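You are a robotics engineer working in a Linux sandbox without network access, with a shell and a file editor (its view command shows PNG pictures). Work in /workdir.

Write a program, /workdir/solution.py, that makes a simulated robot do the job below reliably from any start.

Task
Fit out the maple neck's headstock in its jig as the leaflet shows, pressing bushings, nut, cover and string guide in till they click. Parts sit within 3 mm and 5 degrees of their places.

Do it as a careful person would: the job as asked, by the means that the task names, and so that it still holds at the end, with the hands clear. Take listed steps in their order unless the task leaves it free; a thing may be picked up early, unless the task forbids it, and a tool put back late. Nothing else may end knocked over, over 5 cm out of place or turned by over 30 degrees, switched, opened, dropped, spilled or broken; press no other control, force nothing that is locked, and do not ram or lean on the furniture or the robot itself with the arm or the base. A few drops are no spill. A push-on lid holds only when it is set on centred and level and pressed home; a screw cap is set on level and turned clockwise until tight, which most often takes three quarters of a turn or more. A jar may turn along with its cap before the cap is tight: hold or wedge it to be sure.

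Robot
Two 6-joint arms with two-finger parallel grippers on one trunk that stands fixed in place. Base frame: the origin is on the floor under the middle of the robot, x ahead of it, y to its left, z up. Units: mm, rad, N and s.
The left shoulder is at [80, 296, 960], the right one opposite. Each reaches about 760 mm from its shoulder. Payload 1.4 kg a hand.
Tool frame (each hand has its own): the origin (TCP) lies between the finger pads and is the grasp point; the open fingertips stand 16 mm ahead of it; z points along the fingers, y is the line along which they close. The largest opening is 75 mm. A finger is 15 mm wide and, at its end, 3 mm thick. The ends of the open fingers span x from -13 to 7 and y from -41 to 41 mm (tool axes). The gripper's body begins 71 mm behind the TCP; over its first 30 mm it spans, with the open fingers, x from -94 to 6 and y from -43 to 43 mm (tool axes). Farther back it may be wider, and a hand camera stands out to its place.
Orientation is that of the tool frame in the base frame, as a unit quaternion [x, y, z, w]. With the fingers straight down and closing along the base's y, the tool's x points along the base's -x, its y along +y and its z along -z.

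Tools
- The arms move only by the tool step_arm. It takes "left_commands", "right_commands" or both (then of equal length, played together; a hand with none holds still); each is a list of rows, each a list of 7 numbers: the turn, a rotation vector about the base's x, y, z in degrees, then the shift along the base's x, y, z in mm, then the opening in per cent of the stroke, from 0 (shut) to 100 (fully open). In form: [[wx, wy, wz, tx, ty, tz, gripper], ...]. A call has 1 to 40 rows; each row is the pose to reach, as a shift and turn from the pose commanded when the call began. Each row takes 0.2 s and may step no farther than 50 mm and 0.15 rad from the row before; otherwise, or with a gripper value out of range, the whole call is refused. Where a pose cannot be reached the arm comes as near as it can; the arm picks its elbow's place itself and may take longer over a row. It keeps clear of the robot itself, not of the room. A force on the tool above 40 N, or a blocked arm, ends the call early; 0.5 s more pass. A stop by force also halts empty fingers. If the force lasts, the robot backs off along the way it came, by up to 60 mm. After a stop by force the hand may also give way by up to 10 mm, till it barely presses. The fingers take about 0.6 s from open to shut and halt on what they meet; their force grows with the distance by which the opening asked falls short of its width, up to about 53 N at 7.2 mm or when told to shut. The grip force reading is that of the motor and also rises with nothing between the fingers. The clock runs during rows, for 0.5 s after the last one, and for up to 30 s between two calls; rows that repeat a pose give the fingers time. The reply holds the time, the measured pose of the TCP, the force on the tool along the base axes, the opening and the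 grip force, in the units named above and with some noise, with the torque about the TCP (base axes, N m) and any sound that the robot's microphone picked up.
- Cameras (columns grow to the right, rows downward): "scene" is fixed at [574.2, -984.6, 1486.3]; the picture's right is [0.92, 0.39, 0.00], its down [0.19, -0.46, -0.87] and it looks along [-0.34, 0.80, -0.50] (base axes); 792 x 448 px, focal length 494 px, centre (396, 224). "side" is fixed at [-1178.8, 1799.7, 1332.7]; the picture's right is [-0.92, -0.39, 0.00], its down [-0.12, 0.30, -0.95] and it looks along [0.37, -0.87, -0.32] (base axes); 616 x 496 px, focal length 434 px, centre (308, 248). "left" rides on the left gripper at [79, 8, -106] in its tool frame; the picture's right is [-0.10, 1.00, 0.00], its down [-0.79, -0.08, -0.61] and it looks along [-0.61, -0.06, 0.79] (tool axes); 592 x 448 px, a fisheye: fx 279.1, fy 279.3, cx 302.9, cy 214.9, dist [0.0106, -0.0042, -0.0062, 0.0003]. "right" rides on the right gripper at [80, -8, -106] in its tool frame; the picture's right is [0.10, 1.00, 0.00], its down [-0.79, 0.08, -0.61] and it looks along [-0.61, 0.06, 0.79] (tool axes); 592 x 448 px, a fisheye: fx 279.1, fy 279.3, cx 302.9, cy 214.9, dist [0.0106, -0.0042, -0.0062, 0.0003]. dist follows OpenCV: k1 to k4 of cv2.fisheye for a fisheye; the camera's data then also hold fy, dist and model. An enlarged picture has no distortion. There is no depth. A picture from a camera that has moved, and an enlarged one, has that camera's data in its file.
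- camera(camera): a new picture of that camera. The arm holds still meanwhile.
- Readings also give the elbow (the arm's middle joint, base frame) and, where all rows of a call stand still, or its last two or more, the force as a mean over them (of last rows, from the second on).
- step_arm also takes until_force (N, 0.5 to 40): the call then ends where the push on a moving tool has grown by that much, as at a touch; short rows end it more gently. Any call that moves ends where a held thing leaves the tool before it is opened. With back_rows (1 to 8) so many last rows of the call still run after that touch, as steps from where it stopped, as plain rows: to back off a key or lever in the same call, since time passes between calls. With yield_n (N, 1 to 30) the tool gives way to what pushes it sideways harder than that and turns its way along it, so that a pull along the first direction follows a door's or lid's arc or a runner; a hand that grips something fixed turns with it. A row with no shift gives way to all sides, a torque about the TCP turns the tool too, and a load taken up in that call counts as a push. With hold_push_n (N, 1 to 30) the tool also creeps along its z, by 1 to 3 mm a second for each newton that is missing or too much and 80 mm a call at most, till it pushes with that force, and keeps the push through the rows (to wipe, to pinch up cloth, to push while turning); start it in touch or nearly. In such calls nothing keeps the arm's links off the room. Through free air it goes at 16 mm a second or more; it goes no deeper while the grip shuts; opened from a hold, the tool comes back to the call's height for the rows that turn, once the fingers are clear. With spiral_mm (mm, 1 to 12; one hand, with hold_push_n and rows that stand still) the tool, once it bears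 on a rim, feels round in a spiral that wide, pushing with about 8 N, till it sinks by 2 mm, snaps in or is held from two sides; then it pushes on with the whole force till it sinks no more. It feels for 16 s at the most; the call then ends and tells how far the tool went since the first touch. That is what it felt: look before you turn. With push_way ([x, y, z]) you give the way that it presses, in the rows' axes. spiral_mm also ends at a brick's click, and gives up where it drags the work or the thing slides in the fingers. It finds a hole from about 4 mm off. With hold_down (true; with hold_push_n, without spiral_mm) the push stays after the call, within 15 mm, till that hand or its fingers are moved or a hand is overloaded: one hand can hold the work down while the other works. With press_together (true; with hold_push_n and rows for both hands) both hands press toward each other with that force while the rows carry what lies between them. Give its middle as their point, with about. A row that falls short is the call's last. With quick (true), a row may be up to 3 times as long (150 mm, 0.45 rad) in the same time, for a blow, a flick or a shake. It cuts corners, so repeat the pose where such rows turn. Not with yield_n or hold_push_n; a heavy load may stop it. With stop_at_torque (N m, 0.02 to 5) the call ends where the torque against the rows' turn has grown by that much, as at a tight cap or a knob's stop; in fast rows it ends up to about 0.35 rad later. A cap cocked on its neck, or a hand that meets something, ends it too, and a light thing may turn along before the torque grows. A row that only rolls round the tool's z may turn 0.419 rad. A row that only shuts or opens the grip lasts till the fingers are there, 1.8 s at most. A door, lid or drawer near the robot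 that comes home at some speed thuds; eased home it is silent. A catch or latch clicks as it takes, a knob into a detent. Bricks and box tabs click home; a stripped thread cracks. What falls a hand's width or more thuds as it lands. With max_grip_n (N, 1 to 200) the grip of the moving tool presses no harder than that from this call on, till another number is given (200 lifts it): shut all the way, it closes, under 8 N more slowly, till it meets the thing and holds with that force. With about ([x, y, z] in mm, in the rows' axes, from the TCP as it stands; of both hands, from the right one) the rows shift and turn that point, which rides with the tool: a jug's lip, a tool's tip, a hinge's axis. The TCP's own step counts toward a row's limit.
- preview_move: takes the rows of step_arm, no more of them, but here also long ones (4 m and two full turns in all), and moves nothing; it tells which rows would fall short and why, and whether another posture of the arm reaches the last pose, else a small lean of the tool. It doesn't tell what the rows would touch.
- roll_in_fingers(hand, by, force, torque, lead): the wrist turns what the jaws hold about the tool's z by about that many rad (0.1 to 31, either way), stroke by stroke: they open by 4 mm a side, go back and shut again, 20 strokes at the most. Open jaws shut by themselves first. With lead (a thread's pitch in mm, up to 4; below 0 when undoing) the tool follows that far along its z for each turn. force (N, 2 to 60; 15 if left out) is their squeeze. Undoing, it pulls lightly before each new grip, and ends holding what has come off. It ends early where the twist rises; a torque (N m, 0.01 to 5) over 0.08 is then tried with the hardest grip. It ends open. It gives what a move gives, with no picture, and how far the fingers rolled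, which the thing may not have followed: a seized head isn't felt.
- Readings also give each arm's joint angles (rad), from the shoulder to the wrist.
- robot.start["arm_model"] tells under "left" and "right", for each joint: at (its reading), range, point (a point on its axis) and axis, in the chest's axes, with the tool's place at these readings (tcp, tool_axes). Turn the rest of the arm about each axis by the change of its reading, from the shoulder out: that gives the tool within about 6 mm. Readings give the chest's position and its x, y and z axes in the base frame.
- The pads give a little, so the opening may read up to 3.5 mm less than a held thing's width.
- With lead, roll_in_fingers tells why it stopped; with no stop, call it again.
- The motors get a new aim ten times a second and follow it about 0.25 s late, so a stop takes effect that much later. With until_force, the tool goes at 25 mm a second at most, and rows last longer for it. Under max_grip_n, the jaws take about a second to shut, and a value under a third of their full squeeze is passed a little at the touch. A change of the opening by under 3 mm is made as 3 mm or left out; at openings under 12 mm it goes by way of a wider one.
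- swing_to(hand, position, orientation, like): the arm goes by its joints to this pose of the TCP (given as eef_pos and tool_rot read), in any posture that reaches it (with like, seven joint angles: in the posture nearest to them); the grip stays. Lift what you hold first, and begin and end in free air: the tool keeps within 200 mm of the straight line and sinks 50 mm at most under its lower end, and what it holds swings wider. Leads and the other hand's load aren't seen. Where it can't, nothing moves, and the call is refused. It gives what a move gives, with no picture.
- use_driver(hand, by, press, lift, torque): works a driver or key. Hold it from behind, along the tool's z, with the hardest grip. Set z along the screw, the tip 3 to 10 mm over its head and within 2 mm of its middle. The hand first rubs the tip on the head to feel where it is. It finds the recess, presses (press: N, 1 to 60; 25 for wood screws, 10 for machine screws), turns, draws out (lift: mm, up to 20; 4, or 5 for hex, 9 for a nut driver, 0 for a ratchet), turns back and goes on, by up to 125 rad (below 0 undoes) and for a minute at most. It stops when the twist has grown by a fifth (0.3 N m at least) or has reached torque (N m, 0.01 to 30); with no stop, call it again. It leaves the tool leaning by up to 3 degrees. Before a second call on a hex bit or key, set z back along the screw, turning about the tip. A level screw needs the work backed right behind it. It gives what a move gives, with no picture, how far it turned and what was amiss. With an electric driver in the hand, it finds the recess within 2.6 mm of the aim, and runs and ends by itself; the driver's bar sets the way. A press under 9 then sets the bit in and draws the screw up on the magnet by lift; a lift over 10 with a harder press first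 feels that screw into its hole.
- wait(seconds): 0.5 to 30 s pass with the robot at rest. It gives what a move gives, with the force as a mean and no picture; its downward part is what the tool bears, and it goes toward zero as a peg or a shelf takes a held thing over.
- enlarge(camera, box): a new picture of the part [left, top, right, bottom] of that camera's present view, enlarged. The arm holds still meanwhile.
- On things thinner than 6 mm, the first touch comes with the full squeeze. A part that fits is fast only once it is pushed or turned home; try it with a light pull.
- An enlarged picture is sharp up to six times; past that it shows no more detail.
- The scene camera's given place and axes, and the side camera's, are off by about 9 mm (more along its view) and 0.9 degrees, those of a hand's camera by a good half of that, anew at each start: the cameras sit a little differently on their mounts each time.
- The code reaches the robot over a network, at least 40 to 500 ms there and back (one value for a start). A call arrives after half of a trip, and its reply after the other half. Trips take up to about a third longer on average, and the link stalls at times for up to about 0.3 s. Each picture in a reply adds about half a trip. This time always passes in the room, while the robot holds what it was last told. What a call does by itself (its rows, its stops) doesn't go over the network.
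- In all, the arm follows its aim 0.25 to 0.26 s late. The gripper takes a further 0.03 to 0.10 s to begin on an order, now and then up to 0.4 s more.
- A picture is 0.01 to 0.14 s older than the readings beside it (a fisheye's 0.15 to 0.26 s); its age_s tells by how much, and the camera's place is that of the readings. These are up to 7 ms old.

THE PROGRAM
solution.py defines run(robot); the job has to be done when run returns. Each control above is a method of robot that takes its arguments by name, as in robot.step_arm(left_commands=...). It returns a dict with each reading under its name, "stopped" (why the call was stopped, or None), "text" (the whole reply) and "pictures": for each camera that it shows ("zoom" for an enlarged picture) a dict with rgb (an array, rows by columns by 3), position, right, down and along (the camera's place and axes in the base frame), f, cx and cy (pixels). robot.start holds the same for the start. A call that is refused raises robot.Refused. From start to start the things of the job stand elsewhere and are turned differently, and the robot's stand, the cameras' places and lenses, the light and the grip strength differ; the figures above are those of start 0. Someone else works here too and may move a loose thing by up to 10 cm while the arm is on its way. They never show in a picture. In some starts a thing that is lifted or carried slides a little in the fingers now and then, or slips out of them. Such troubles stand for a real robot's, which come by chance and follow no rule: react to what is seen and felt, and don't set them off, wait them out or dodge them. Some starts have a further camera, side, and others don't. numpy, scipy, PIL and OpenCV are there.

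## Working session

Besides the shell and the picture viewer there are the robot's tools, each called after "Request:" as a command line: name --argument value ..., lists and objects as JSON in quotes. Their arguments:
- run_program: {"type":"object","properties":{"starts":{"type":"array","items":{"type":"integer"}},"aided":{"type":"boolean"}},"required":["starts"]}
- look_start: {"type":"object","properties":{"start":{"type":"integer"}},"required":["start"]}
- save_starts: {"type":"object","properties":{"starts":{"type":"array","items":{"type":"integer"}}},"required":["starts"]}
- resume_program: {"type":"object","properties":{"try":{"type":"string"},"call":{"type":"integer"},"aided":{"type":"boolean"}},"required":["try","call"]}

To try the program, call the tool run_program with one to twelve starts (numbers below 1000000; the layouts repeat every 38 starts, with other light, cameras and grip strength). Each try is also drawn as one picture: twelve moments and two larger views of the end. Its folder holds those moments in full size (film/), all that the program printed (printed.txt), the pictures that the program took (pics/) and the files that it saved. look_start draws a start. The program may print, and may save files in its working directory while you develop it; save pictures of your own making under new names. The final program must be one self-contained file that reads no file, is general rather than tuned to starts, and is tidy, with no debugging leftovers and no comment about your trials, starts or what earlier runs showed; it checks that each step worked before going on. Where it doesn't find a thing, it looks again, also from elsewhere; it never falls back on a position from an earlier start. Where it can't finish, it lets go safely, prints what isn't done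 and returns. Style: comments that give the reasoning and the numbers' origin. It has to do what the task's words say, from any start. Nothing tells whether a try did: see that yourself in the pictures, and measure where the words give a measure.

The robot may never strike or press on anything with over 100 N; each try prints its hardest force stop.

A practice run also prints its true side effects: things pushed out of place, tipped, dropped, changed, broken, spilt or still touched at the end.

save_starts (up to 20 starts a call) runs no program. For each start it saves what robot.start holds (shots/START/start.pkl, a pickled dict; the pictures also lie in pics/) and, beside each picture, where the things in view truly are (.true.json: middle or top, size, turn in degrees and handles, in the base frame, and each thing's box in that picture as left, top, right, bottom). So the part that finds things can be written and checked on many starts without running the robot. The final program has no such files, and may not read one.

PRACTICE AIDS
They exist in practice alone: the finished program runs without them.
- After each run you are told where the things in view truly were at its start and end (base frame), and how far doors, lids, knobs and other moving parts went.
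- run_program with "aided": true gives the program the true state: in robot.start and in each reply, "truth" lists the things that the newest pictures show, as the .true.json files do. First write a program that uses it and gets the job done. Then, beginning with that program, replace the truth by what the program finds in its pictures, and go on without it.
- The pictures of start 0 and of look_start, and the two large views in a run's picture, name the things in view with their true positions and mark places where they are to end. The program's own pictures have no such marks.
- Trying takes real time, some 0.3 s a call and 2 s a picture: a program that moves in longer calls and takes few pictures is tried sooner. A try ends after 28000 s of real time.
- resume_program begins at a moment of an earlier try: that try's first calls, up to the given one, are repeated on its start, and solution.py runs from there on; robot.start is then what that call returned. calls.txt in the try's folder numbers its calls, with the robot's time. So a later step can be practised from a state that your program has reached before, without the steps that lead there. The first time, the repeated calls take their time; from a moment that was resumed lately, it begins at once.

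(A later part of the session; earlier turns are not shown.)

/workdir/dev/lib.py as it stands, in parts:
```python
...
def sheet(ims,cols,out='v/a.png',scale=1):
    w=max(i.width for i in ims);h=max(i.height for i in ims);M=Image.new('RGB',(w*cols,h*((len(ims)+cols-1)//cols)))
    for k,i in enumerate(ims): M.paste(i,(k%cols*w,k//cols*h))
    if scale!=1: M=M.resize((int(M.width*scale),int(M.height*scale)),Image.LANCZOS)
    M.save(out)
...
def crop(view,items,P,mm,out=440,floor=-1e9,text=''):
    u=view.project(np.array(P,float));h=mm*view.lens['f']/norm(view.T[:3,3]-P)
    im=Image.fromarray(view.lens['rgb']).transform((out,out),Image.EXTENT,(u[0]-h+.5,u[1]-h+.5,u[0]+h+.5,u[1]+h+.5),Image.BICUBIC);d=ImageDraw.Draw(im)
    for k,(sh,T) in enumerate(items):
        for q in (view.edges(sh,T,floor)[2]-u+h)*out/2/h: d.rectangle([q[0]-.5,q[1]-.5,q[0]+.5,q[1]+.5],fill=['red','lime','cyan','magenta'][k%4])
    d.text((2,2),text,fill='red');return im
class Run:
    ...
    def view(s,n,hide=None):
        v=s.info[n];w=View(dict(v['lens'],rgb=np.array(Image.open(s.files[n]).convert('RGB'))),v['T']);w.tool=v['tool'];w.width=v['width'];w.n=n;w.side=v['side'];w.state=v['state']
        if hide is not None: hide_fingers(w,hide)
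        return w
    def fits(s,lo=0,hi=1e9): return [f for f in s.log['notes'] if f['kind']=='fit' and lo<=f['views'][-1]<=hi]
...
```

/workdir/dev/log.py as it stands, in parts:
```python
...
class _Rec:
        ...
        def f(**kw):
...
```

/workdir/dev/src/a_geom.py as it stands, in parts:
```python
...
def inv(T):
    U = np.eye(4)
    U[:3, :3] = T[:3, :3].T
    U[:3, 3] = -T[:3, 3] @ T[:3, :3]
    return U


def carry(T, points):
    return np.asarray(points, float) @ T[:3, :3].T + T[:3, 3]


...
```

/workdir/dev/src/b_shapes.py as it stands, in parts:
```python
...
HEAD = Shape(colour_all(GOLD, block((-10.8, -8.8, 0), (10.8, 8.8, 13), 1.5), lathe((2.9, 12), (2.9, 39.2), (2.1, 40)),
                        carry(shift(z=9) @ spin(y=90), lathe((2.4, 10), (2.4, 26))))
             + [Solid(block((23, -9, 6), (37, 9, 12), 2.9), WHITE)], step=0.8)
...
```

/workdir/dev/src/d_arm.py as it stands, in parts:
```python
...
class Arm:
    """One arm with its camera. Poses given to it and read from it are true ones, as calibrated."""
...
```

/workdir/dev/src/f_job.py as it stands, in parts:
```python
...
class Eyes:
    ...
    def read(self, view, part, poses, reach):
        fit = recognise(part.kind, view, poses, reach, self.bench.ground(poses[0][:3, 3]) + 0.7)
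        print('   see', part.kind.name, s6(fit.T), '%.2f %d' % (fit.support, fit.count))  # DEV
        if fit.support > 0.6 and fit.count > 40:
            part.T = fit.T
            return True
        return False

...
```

View /workdir/v/a.png

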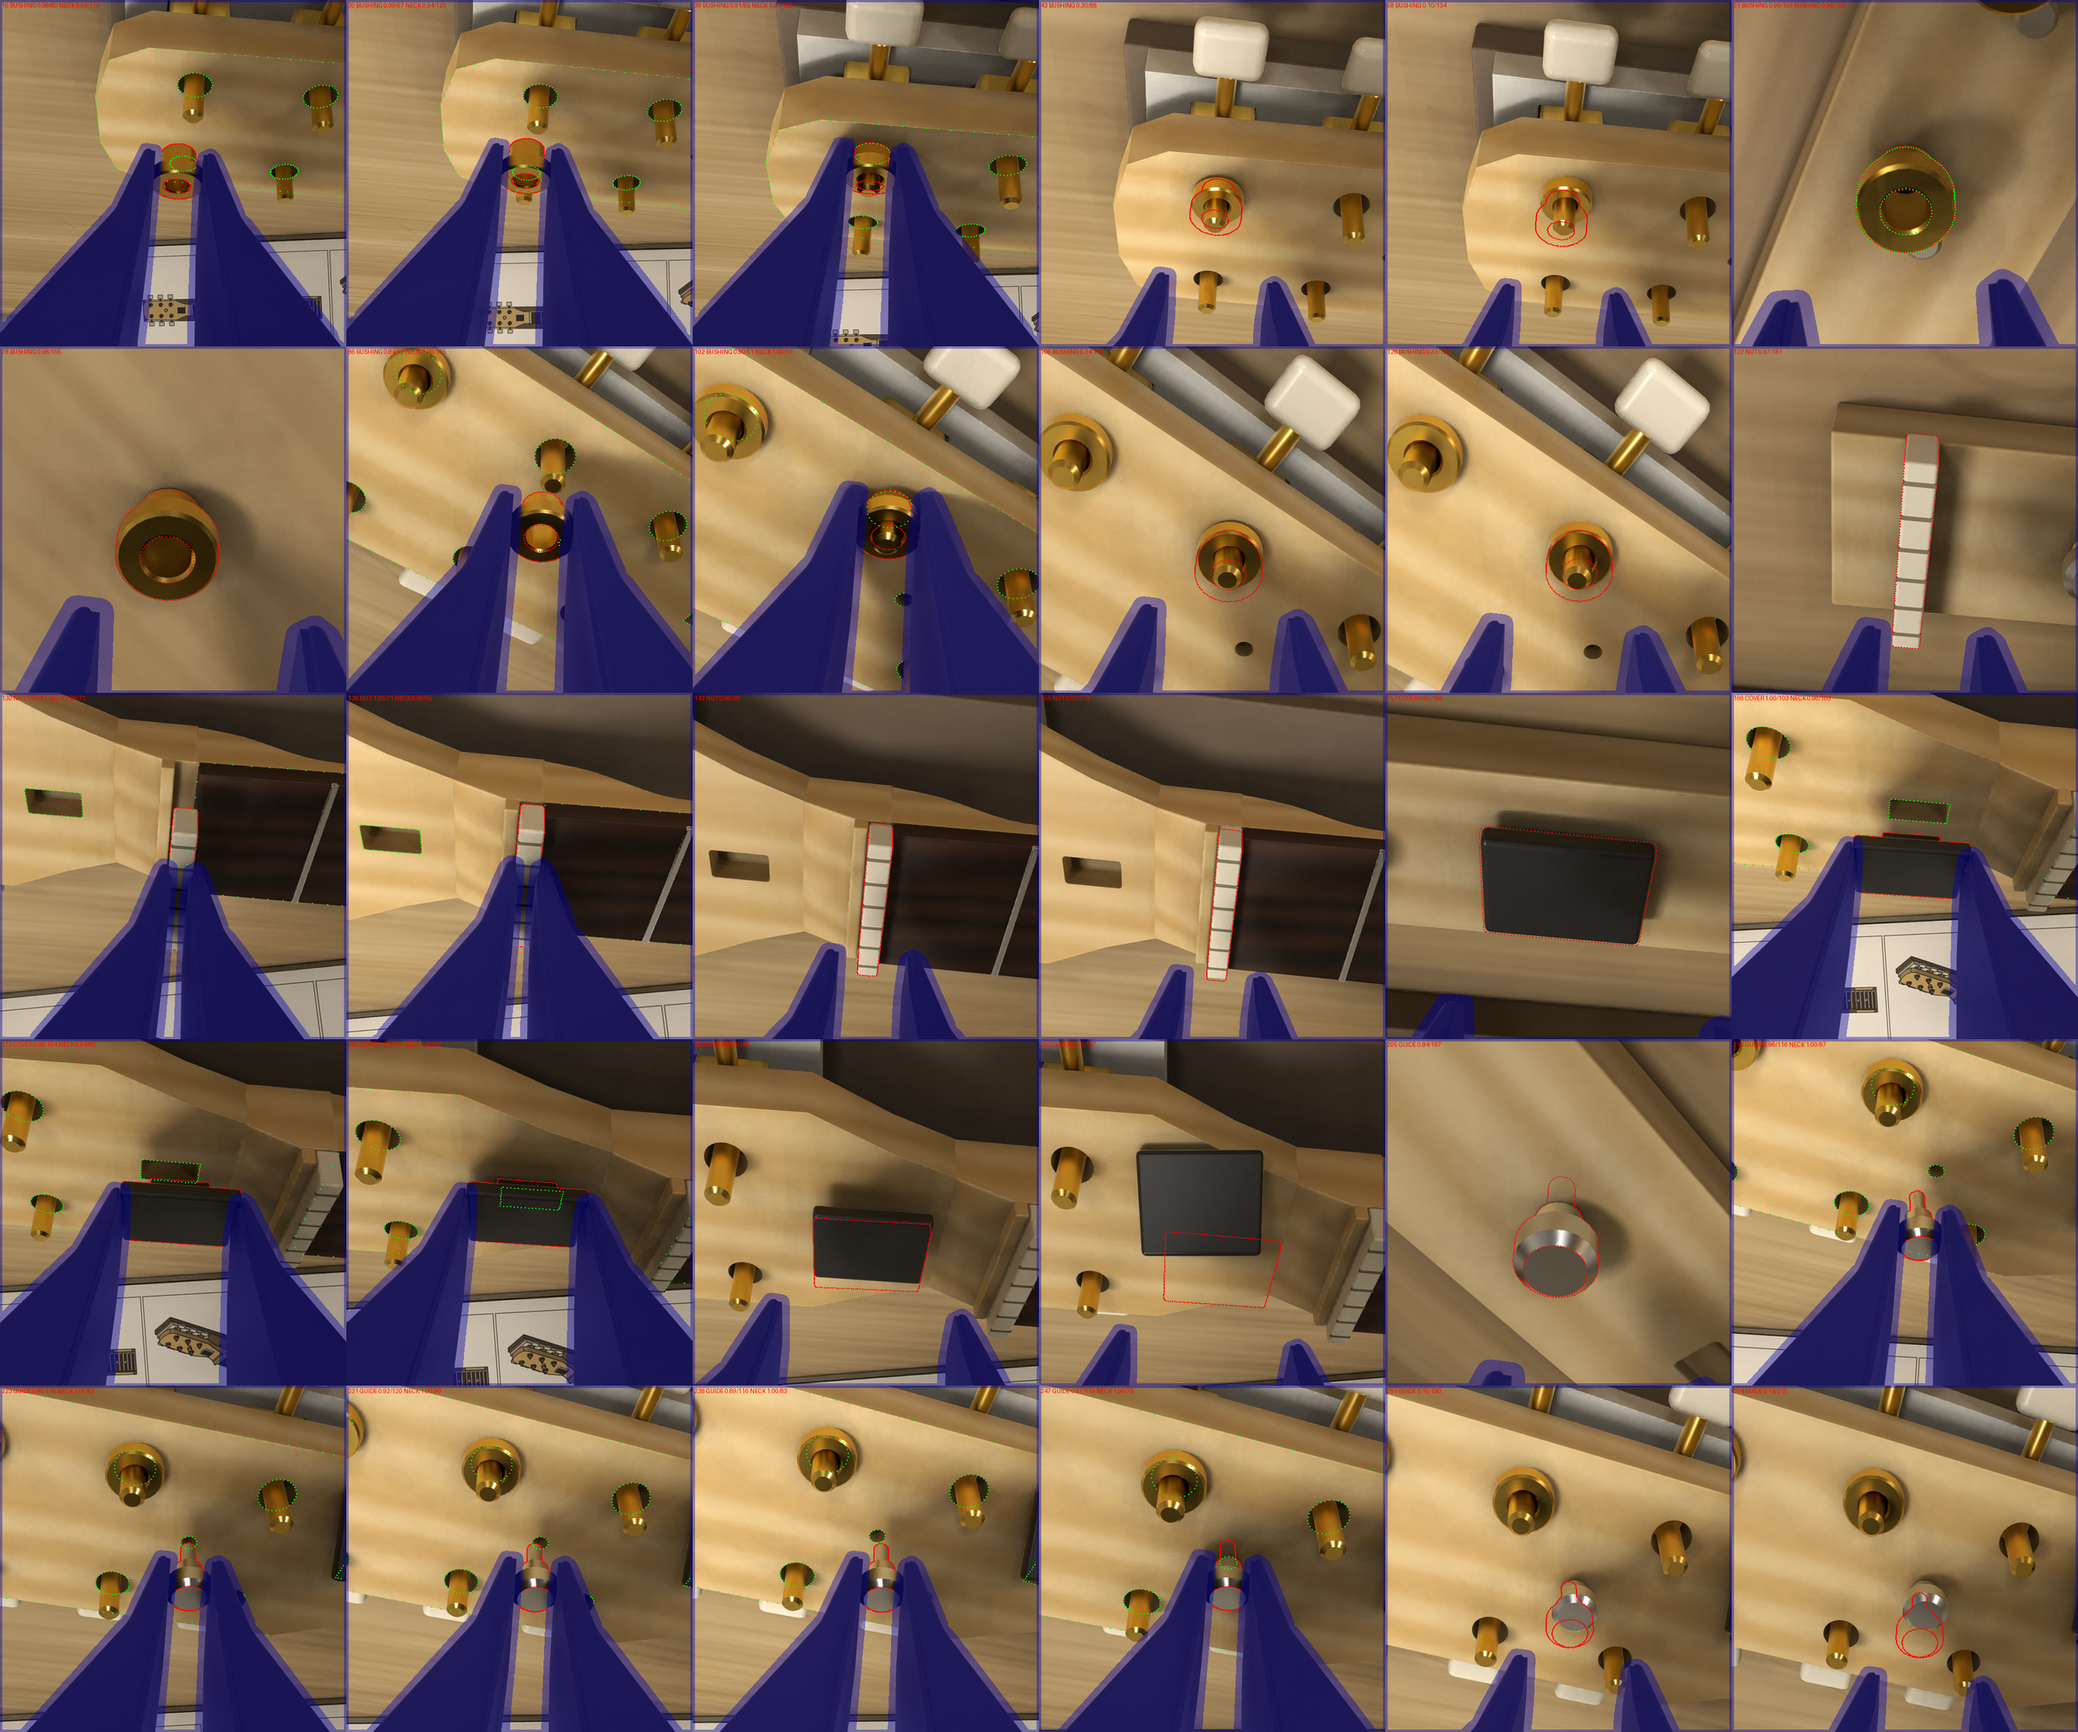

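```bash
cd /workdir; cat > dev/t.py <<'E'
exec(open('dev/lib.py').read())
L=[];S=[];E=[];D=[]
for k in (33,34):
  r=Run(k)
  for n in r.log['notes']:
    if n['kind']=='run' and 'land' in n['who'] and not (k==34 and 184<n['n']<195):
        a=n['aims'];lag=(a[-1]-n['q'])*1000;sense=np.sign(a[-1]-a[-3])
        L.append(lag);S.append(sense);D.append((a[-1]-a[-3])*1000)
        want=Arm.FRICTION*sense-Arm.DROOP
        E.append(n['J']@(want-lag/1000))
L=np.array(L);S=np.array(S);E=np.array(E);D=np.array(D)
print(len(L),E.mean(0)[:3],E.std(0)[:3]);print(np.abs(D).mean(0))
for j in range(6):
    for s in (1,-1):
        m=S[:,j]==s
        if m.any(): print(j,s,m.sum(),L[m,j].mean().round(1),L[m,j].std().round(1))
import collections
for key,c in collections.Counter(map(tuple,S)).most_common(8):
    m=(S==key).all(1);print(key,c,L[m].mean(0),L[m].std(0),E[m].mean(0)[:3],E[m].std(0)[:3])
r=Run(34)
for t in r.log['calls'][-1][2]['truth']: print(t)
E
python3 dev/t.py
```

```text
103 [-1.37  0.03 -0.99] [1.42 1.21 1.65]
[12.77 26.19 32.1  32.56 29.98 20.66]
0 1 103 4.3 2.4
1 1 67 17.0 3.8
1 -1 36 -23.5 4.6
2 1 36 6.0 8.8
2 -1 67 -12.4 7.5
3 1 67 8.8 5.8
3 -1 36 -9.7 5.4
4 1 103 8.2 2.4
5 1 70 6.9 2.8
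5 -1 33 -7.7 2.5
(np.float64(1.0), np.float64(1.0), np.float64(-1.0), np.float64(1.0), np.float64(1.0), np.float64(1.0)) 55 [  3.52  17.46 -13.01   8.74   7.79   6.47] [2.38 3.69 7.21 5.8  2.59 2.87] [-2.04  0.32 -0.81] [1.33 0.97 1.64]
(np.float64(1.0), np.float64(-1.0), np.float64(1.0), np.float64(-1.0), np.float64(1.0), np.float64(-1.0)) 21 [  4.67 -21.83   5.96  -9.84   8.88  -8.44] [2.25 4.27 9.16 5.9  1.94 2.12] [-0.49 -0.19 -0.41] [1.16 1.05 1.28]
(np.float64(1.0), np.float64(-1.0), np.float64(1.0), np.float64(-1.0), np.float64(1.0), np.float64(1.0)) 15 [  5.11 -25.86   6.03  -9.47   9.08   8.45] [1.25 3.97 8.25 4.72 1.71 1.8 ] [-0.6  -1.1  -2.66] [0.74 1.01 1.61]
(np.float64(1.0), np.float64(1.0), np.float64(-1.0), np.float64(1.0), np.float64(1.0), np.float64(-1.0)) 12 [ 6.22 14.92 -9.84  9.08  7.9  -6.34] [2.38 3.48 8.08 6.   2.42 2.44] [-0.81  0.51 -0.74] [1.26 1.63 0.81]
{'name': 'fretted maple neck', 'centre': [524.0, 3.0, 784.0], 'size': [646.0, 72.0, 27.0], 'yaw': -90.0, 'tilt': 0, 'foot_top_z': [770.0, 797.0]}
{'name': 'gold machine head', 'centre': [559.0, -290.0, 777.0], 'size': [18.0, 48.0, 40.0], 'yaw': -90.0, 'tilt': 0, 'foot_top_z': [757.0, 797.0]}
{'name': 'gold machine head', 'centre': [491.0, -215.0, 777.0], 'size': [18.0, 48.0, 40.0], 'yaw': 90.0, 'tilt': 0, 'foot_top_z': [757.0, 797.0]}
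{'name': 'gold machine head', 'centre': [559.0, -252.0, 777.0], 'size': [18.0, 48.0, 40.0], 'yaw': -90.0, 'tilt': 0, 'foot_top_z': [757.0, 797.0]}
{'name': 'gold machine head', 'centre': [491.0, -252.0, 777.0], 'size': [18.0, 48.0, 40.0], 'yaw': 90.0, 'tilt': 0, 'foot_top_z': [757.0, 797.0]}
{'name': 'gold machine head', 'centre': [559.0, -214.0, 777.0], 'size': [18.0, 48.0, 40.0], 'yaw': -90.0, 'tilt': 0, 'foot_top_z': [757.0, 797.0]}
{'name': 'gold machine head', 'centre': [491.0, -290.0, 777.0], 'size': [18.0, 48.0, 40.0], 'yaw': 90.0, 'tilt': 0, 'foot_top_z': [757.0, 797.0]}
{'name': 'gold bushing', 'centre': [430.0, 362.0, 757.0], 'size': [14.0, 14.0, 11.0], 'yaw': -78.0, 'tilt': 0, 'foot_top_z': [752.0, 763.0]}
{'name': 'gold bushing', 'centre': [430.0, 326.0, 757.0], 'size': [14.0, 14.0, 11.0], 'yaw': -86.0, 'tilt': 0, 'foot_top_z': [752.0, 763.0]}
{'name': 'gold bushing', 'centre': [418.0, 246.0, 757.0], 'size': [14.0, 14.0, 11.0], 'yaw': -94.0, 'tilt': 0, 'foot_top_z': [752.0, 763.0]}
{'name': 'gold bushing', 'centre': [503.0, -252.0, 783.0], 'size': [14.0, 14.0, 11.0], 'yaw': -99.0, 'tilt': 0, 'foot_top_z': [778.0, 789.0]}
{'name': 'gold bushing', 'centre': [503.0, -290.0, 783.0], 'size': [14.0, 14.0, 11.0], 'yaw': -137.0, 'tilt': 0, 'foot_top_z': [778.0, 789.0]}
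{'name': 'truss rod cover', 'centre': [506.0, -182.0, 791.0], 'size': [30.0, 24.0, 11.0], 'yaw': -84.0, 'tilt': 39, 'foot_top_z': [779.0, 803.0]}
{'name': 'silver string guide', 'centre': [524.0, -233.0, 786.0], 'size': [12.0, 12.0, 19.0], 'yaw': -120.0, 'tilt': 0, 'foot_top_z': [777.0, 796.0]}
{'name': 'white string nut', 'centre': [524.0, -137.0, 797.0], 'size': [6.0, 43.0, 11.0], 'yaw': -90.0, 'tilt': 0, 'foot_top_z': [791.0, 802.0]}
{'name': 'leaflet', 'centre': [755.0, -95.0, 873.0], 'size': [420.0, 193.0, 265.0], 'yaw': -75.0, 'tilt': 0, 'foot_top_z': [740.0, 1005.0]}
```

```bash
cd /workdir; cat > dev/t.py <<'E'
exec(open('dev/lib.py').read())
r=Run(32);v=r.view(2,1.5);fs=r.fits(2,2)
J=fs[0];v.T=J['T0']@inv(J['T'])@v.T
sheet([crop(v,[(HEAD,f['T'])],carry(f['T'],(10,0,15)),32,out=600,floor=761.7,text='%.2f'%f['support']) for f in fs[1:]],3)
E
python3 dev/t.py
```

```text
(no output)
```

View /workdir/v/a.png

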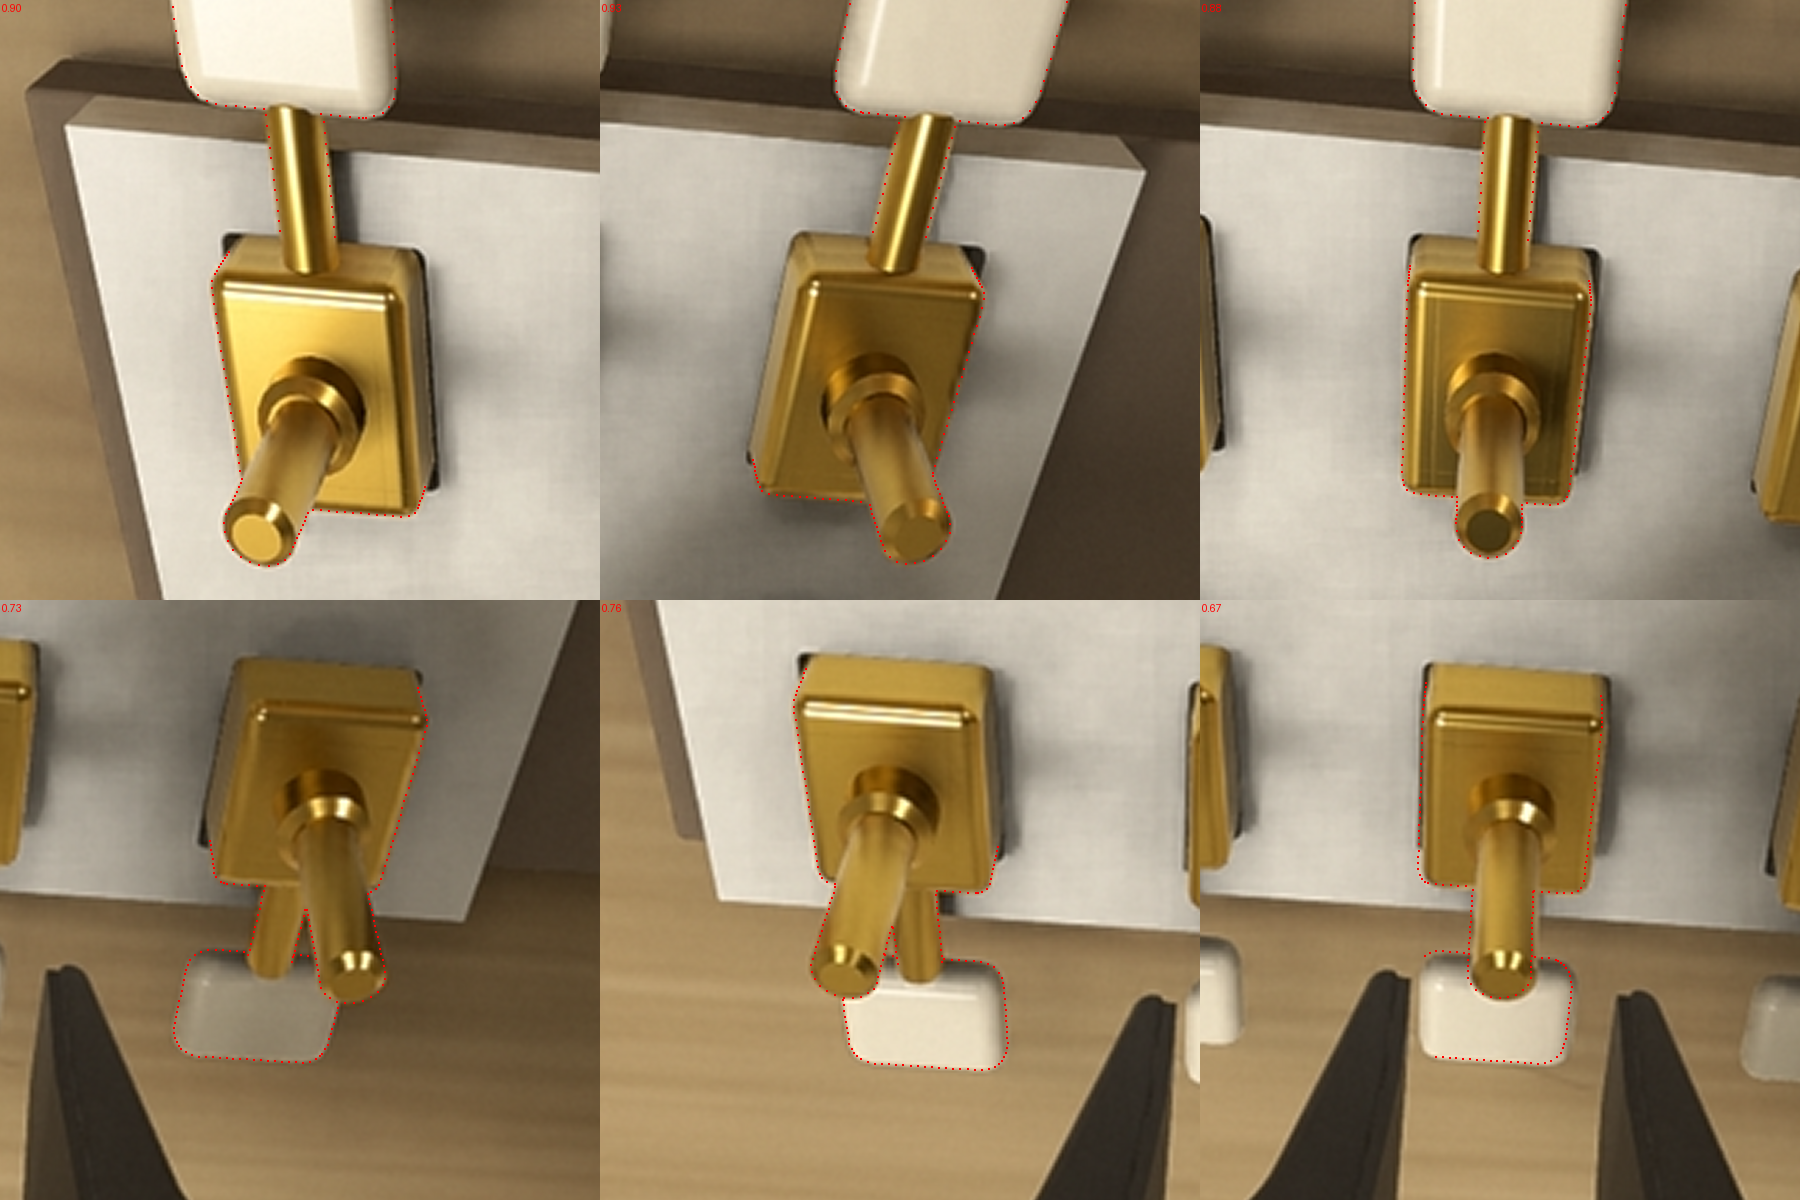

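```bash
cd /workdir; ls dev dev/src runs | head -120; wc -l dev/src/*.py; cat dev/mk.sh; cat dev/log.py
```

```text
dev:
a1.py
align.pkl
arm1.py
arm2.py
arm3.py
base.py
e1.py
e2.py
kin.py
lib.py
log.py
m2.py
m3.py
meas.py
mk.sh
mont.py
ortho.py
sfm.py
sfm1.pkl
sfm2.pkl
sfm2.py
sfm3.pkl
sfm3.py
src
src_old1
src_old2
t.py
t2.py
t3.py
tab.py
x1.py
x10.py
x11.py
x2.py
x3.py
x4.py
x5.py
x6.py
x7.py
x8.py
x9.py

dev/src:
a_geom.py
b_shapes.py
c_vision.py
d_arm.py
e_world.py
f_job.py
g_hands.py
h_neck.py

runs:
002_start1
003_start0
004_start0
005_start0
006_start0
007_start0
007_start1
008_start0
009_start5
010_start0
011_start0
012_start0
013_start5
014_start15
014_start5
015_start0
015_start5
016_start5
017_start5
018_start5
019_start5
020_start5
021_start5
022_start5
023_start0
023_start5
024_start0
024_start5
025_start5
026_start5
027_start5
028_start5
029_start5
030_start5
031_start5
032_start5
033_start5
034_start5
   94 dev/src/a_geom.py
  163 dev/src/b_shapes.py
  195 dev/src/c_vision.py
  353 dev/src/d_arm.py
  248 dev/src/e_world.py
  145 dev/src/f_job.py
  187 dev/src/g_hands.py
  108 dev/src/h_neck.py
 1493 total
#!/bin/sh
# dev build: sources + optional experiment + logging
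cd /workdir; cat dev/src/*.py $@ dev/log.py > solution.py; python3 -c "import ast;ast.parse(open('solution.py').read())"

# ======================= development only
import pickle as _pk, time as _time
_LOG={'calls':[],'views':[],'notes':[]}
class _Rec:
    def __init__(s,r): s._r=r;s.start=r.start;s.Refused=r.Refused;s.n=0
    def __getattr__(s,name):
        def f(**kw):
            s.n+=1;_LOG['n']=s.n
            try: r=getattr(s._r,name)(**kw)
            except Exception as e:
                _LOG['calls'].append((name,kw,{'error':str(e)}));raise
            _LOG['calls'].append((name,kw,{k:(v if k!='pictures' else {c:{a:b for a,b in p.items() if a!='rgb'} for c,p in v.items()}) for k,v in r.items()}))
            if name=='step_arm' and _LOG.get('talk',1):
                t=[l for l in r['text'].split('\n') if not l.startswith(('time_s','left_','right_','chest ','left joints','right joints','left joint','right joint'))]
                if t: print('   #%d'%s.n,' | '.join(t)[:400])
            return r
        return f
_look=Arm.look
def _look2(self,*a,**k):
    v=_look(self,*a,**k);v.n=_LOG['n']
    _LOG['views'].append(dict(n=v.n,side=self.side,T=v.T,tool=v.tool,width=v.width,state=v.state,lens={a:b for a,b in v.lens.items() if a!='rgb'}))
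    return v
Arm.look=_look2
_Fit=Fit.__init__
def _Fit2(self,shape,views,T,*a,**k):
    _Fit(self,shape,views,T,*a,**k)
    name=[n for n,s in globals().items() if s is shape]
    _LOG['notes'].append(dict(kind='fit',shape=name[0] if name else '?',views=[getattr(v,'n',0) for v in views],T0=T,T=self.T,support=self.support,count=self.count,a=a,k=k))
Fit.__init__=_Fit2
_run_arms=run_arms
def run_arms(plans,**k):
    before={a:(a.q.copy(),a.q_aim.copy()) for a in plans}
    try: return _run_arms(plans,**k)
    finally:
        import sys
        for a in plans: _LOG['notes'].append(dict(kind='run',n=_LOG['n'],side=a.side,who=[sys._getframe(i).f_code.co_name for i in (1,2,3)],q0=before[a][0],aim0=before[a][1],aims=np.array(plans[a]),q=a.q.copy(),tool=a.tool(),J=a.forward(a.q)[1],k=k))
np.set_printoptions(precision=2,suppress=True,linewidth=200)
def s6(T): s=six_of(T);return np.r_[s[:3],np.degrees(s[3:])]
class _P(_pk.Pickler):
    def persistent_id(s,o):
        if isinstance(o,_Rec): return 'robot'
        if isinstance(o,(type,Shape)) or type(o).__name__ in ('function','Kind'):
            for n,g in globals().items():
                if g is o: return n
def checkpoint(obj,name):
    with open('ck_%s.pkl'%name,'wb') as f: _P(f).dump(obj)
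    print('== checkpoint',name,'call',_LOG['n'])
def restore(robot,path):
    class U(_pk.Unpickler):
        def persistent_load(s,n): return robot if n=='robot' else globals()[n]
    return U(open(path,'rb')).load()
_run=run
def run(robot):
    t0=_time.time();rec=_Rec(robot)
    try: _run(rec)
    finally:
        _LOG['start']={k:(v if k!='pictures' else {c:{a:b for a,b in p.items() if a!='rgb'} for c,p in v.items()}) for k,v in robot.start.items()}
        _pk.dump(_LOG,open('log.pkl','wb'));print('calls',rec.n,'pics',len(_LOG['views']),'real %.0f s cpu %.0f s'%(_time.time()-t0,_time.process_time()))
```

```bash
cd /workdir; cat dev/src/a_geom.py dev/src/b_shapes.py
```

```text
"""Fit out a guitar neck's headstock in its jig."""
import functools
import itertools

import cv2
import numpy as np
from scipy.spatial import ConvexHull
from scipy.spatial.transform import Rotation


class Failure(Exception):
    """A step did not work."""


# --------------------------------------------------------------------------- poses (4 x 4)

def pose(place=(0, 0, 0), turn=(0, 0, 0)):
    T = np.eye(4)
    T[:3, :3] = cv2.Rodrigues(np.array(turn, float))[0]
    T[:3, 3] = place
    return T


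def shift(x=0.0, y=0.0, z=0.0):
    return pose((x, y, z))


def spin(x=0.0, y=0.0, z=0.0):
    """A turn about the origin, from a rotation vector in degrees."""
    return pose(turn=np.radians([x, y, z]))


def raised(T, height):
    return shift(z=height) @ T


def nudge(six):
    return pose(six[:3], six[3:6])


def six_of(T):
    return np.r_[T[:3, 3], Rotation.from_matrix(T[:3, :3]).as_rotvec()]


def inv(T):
    U = np.eye(4)
    U[:3, :3] = T[:3, :3].T
    U[:3, 3] = -T[:3, 3] @ T[:3, :3]
    return U


def carry(T, points):
    return np.asarray(points, float) @ T[:3, :3].T + T[:3, 3]


def gap(A, B):
    """The shift and the turn, both in base axes, that lead from pose(s) A to pose(s) B."""
    way = B[..., :3, 3] - A[..., :3, 3]
    turn = Rotation.from_matrix((B[..., :3, :3] @ np.swapaxes(A[..., :3, :3], -1, -2)).reshape(-1, 3, 3))
    return np.concatenate([way, turn.as_rotvec().reshape(way.shape)], -1)


def between(A, B, step=20.0, count=None):
    """Evenly spaced poses on the straight way from A (left out) to B."""
    way = gap(A, B)
    count = count or int(max(norm(way[:3]) / step, norm(way[3:]) / 0.1)) + 1
    poses = []
    for part in np.arange(1, count + 1) / count:
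        T = pose(turn=part * way[3:]) @ A
        T[:3, 3] = A[:3, 3] + part * way[:3]
        poses.append(T)
    return poses


def norm(v):
    return np.linalg.norm(v, axis=-1)


def unit(v):
    return v / np.maximum(norm(v), 1e-9)[..., None]


def yaw_of(T):
    return np.degrees(np.arctan2(T[1, 0], T[0, 0]))


def lean_of(T):
    """The angle between the pose's z axis and the vertical, in degrees."""
    return np.degrees(np.arccos(np.clip(T[2, 2], -1, 1)))


def wrap(degrees, period=360):
    return (degrees + period / 2) % period - period / 2


# --------------------------------------------------------------------------- shapes
# A tone says how the inside of an edge differs from its outside: (lighter, yellower).
GOLD, WHITE, STEEL, BLACK = (-0.2, 1.0), (0.6, -0.8), (0.0, -1.0), (-0.8, -0.6)
LIGHTER, DARKER, ANY = (1.0, 0.0), (-1.0, 0.0), (0.0, 0.0)


def trace(corners, step, closed=True):
    """Points about `step` apart along a polygon, with the direction of travel at each."""
    corners = np.array(corners, float)
    if closed:
        corners = np.vstack([corners, corners[:1]])
    legs = np.diff(corners, axis=0)
    ends = np.cumsum(norm(legs))
    count = max(2, int(ends[-1] / step))
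    at = (np.arange(count) + 0.5) * ends[-1] / count
    leg = np.searchsorted(ends, at)
    way = unit(legs[leg])
    return corners[leg + 1] - way * (ends[leg] - at)[:, None], way


def mark(corners, tone, step=1.0, closed=True):
    """An edge drawn on a level face, running anticlockwise as seen from above."""
    return *trace(corners, step, closed), tone


def ring(x, y, z, radius, count=32):
    angle = np.arange(count) * 2 * np.pi / count
    return np.c_[x + radius * np.cos(angle), y + radius * np.sin(angle), np.full(count, z)]


def oblong(x, y, z, size_x, size_y):
    return [(x + i * size_x / 2, y + j * size_y / 2, z) for i, j in ((-1, -1), (1, -1), (1, 1), (-1, 1))]


def lathe(*profile):
    """Points of a body of revolution about z, from (radius, height) pairs."""
    return np.vstack([ring(0, 0, z, radius) for radius, z in profile])


def block(low, high, radius=0.0):
    """Points of a box whose edges are rounded with this radius."""
    corners = np.array(list(itertools.product(*zip(np.add(low, radius), np.subtract(high, radius)))))
    ball = unit(np.array([v for v in itertools.product((-2, -1, 0, 1, 2), repeat=3) if 2 in np.abs(v)], float))
    return (corners[:, None] + radius * ball).reshape(-1, 3)


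class Solid:
    """A convex body."""

    def __init__(self, points, tone=ANY):
        hull = ConvexHull(points)
        self.points = hull.points[hull.vertices]
        self.planes = np.unique(hull.equations.round(3), axis=0)
        self.tone = tone

    def outline(self, eye, step):
        """Its silhouette from `eye`, running anticlockwise as seen from there."""
        ahead = unit(self.points.mean(0) - eye)
        right = unit(np.cross(ahead, (0.3, 0.5, 0.81)))
        rays = self.points - eye
        flat = np.c_[rays @ right, rays @ np.cross(right, ahead)] / (rays @ ahead)[:, None]
        return trace(self.points[cv2.convexHull(1000 * flat.astype('f4'), returnPoints=False).ravel()], step)

    def crossed(self, eye, points):
        """How far along each ray from `eye` (1 is at its point) the body begins; inf on a miss."""
        height = self.planes[:, :3] @ eye + self.planes[:, 3]
        rate = (points - eye) @ self.planes[:, :3].T
        at = -height / np.where(np.abs(rate) < 1e-9, 1e-9, rate)
        enter, leave = np.where(rate < 0, at, 0).max(1), np.where(rate >= 0, at, np.inf).min(1)
        return np.where(enter < leave, enter, np.inf)


class Shape:
    """Convex solids, of which the silhouette shows (a point every `step` mm), and marks.

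    `bulk` lists the convex bodies that the hand must keep clear of, where these are not the solids.
    """

    def __init__(self, solids=(), marks=(), step=1.0, bulk=None):
        self.solids, self.marks, self.step = list(solids), list(marks), step
        self.bulk = [np.array(body, float) for body in bulk or [solid.points for solid in self.solids]]
        self.points = np.vstack([solid.points for solid in self.solids] + [edge[0] for edge in self.marks])

    def edges(self, eye):
        """Points, directions and tones of the edges seen from `eye` (in the shape's own frame)."""
        found = list(self.marks)
        for solid in self.solids:
            points, way = solid.outline(eye, self.step)
            keep = np.ones(len(points), bool)
            for other in self.solids:
                if other is not solid:
                    # An edge in front of a solid of its own colour shows as little as a hidden one.
                    keep &= other.crossed(eye, points) > (1e9 if other.tone == solid.tone else 1)
            found.append((points[keep], way[keep], solid.tone))
        return (np.vstack([f[0] for f in found]), np.vstack([f[1] for f in found]),
                np.vstack([np.tile(f[2], (len(f[0]), 1)) for f in found]))


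def colour_all(tone, *bodies):
    return [Solid(points, tone) for points in bodies]


# All sizes below were measured from enlarged pictures, in mm. Heights count from the bench's top,
# which the calibration holds at BENCH.
BENCH = 740.0

# Neck: the origin lies on its underside, below the middle pair of holes; y points to the heel.
HEADSTOCK, FRETBOARD, NUT_END, HEEL = 14.0, 26.0, 118.0, 578.0
HOLES = [(x, y) for x in (-21, 21) for y in (-38, 0, 38)]
GUIDE_HOLE, COVER_SLOT, NUT_SLOT = (0, 19, HEADSTOCK), (0, 76, HEADSTOCK), (0, 114.7, 20.5)
FRETS = NUT_END + 648 * (1 - 2 ** (-np.arange(20) / 12))
DOTS = [(x, FRETS[n - 1:n + 1].mean()) for n in (3, 5, 7, 9, 12, 15, 17, 19) for x in ((-11, 11) if n == 12 else (0,))]
RIM = [(12, -68), (28, -63), (34, -52), (36, 58)]
NECK = Shape(
    [Solid([(side * half, y, z) for side in (-1, 1) for half, y in ((21.5, NUT_END), (29, HEEL))
            for z in (20.5, FRETBOARD)], BLACK)],
    [mark(ring(x, y, HEADSTOCK, 5.1), DARKER) for x, y in HOLES]
    + [mark(ring(*GUIDE_HOLE, 2.25), DARKER), mark(oblong(*COVER_SLOT, 8.8, 16.7), DARKER),
       mark([(x, y, HEADSTOCK) for x, y in [(-x, y) for x, y in RIM[::-1]] + RIM], ANY, 3.0, closed=False)]
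    + [mark(ring(x, y, FRETBOARD + 0.3, 2.93), LIGHTER, 0.7) for x, y in DOTS], step=5.0,
    bulk=[block((-36, -68, 0), (36, 94, HEADSTOCK)), block((-23, 102, 0), (23, 111, 24.6)),
          block((-26, NUT_END, 0), (26, 350, FRETBOARD)), block((-29, 350, 0), (29, HEEL, FRETBOARD))])
HEADSTOCK_BODY = Shape([Solid([(side * x, y, z) for side in (-1, 1) for x, y in RIM + [(22, NUT_END)] for z in (0, HEADSTOCK)])])

# Jig: the origin lies on the bench, below the middle of the plate; y points to the cradle.
PLATE, POCKET, NECK_SEAT = 22.0, 17.0, 30.0
JIG = Shape(marks=[mark(oblong(x, y, PLATE, 22.9, 18.9), ANY, 1.5) for x, y in HOLES]
            + [mark(oblong(0, 0, PLATE, 80, 120), WHITE, 2.0)],
            bulk=[block((-40, -62, 0), (40, 580, 10)), block((-40, -60, 0), (40, 60, PLATE)),
                  block((-40, 508, 0), (40, 568, 42))]
            # The leaflet's stand leans away behind the jig.
            + [block((65 + 0.55 * z, -20, 0), (400, 540, z + 40)) for z in range(0, 320, 40)])
CRADLE = Shape(marks=[mark(oblong(x, 538, 42, 8, 60), ANY, 1.5) for x in (-35.5, 35.5)])  # in the jig's frame

# Rack: the origin lies on the bench, below the cover's place. It stands beside the jig.
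RACK_TOP, RACK_BY_JIG = 12.0, shift(-100, 368)
PINS = [(0, 50 + 37 * k) for k in range(6)]
RACK = Shape(marks=[mark(oblong(0, 80, RACK_TOP, 40, 350), ANY, 2.0)],
             bulk=[block((-20, -95, 0), (20, 255, RACK_TOP))] + [ring(x, y, RACK_TOP + 6, 2.5, 8) for x, y in PINS])

# Loose parts: the origin is the middle of the underside.
HEAD = Shape(colour_all(GOLD, block((-10.8, -8.8, 0), (10.8, 8.8, 13), 1.5), lathe((2.9, 12), (2.9, 39.2), (2.1, 40)),
                        carry(shift(z=9) @ spin(y=90), lathe((2.4, 10), (2.4, 26))))
             + [Solid(block((23, -9, 6), (37, 9, 12), 2.9), WHITE)], step=0.8)
POST = Shape(colour_all(GOLD, lathe((2.9, 12), (2.9, 39.2), (2.1, 40))), [mark(ring(0, 0, 40, 2.1), ANY, 0.4)], step=0.4)
BUSHING = Shape(colour_all(GOLD, lathe((7.1, 6.4), (7.1, 10.2), (6.6, 10.7)), lathe((4.4, 0), (4.75, 0.4), (4.75, 6.9))),
                [mark(ring(0, 0, 10.7, 3.7), ANY, 0.5)], step=0.4)
NUT = Shape([Solid(block((-21.5, -3, 0), (21.5, 3, 10.8), 0.7), WHITE)], step=0.6)
COVER = Shape(colour_all(BLACK, block((-12, -15, 7.3), (12, 15, 11), 0.8), block((-4, -8, 0), (4, 8, 7.8), 0.4)), step=0.6)
GUIDE = Shape(colour_all(ANY, lathe((6, 13.5), (6, 17.5), (4.5, 19)), lathe((3.5, 8), (3.5, 14)), lathe((2, 0), (2, 8.5))),
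              [mark(ring(0, 0, 19, 4.5), ANY, 0.4)], step=0.4)

# Gripper, in the tool's frame. A finger's sections: z, from and to in x, from and to beyond the opening.
FINGER = [(14.3, -7.4, 5.85, 0, 2.8), (-12.4, -28.2, 5.7, 0.45, 7.6), (-46.7, -51.1, 5.9, 2.5, 21.6), (-72, -80, 6, 2.5, 33)]
PALM = Shape([Solid(block((-94, -48, -130), (8, 48, -58)))])


@functools.lru_cache(64)
def fingers(opening):
    sections = [[[(x, side * (opening / 2 + y), z) for x in (x0, x1) for y in (y0, y1)] for z, x0, x1, y0, y1 in FINGER]
                for side in (-1, 1)]
    return Shape([Solid(a + b, DARKER) for finger in sections for a, b in zip(finger, finger[1:])], step=0.7)
```

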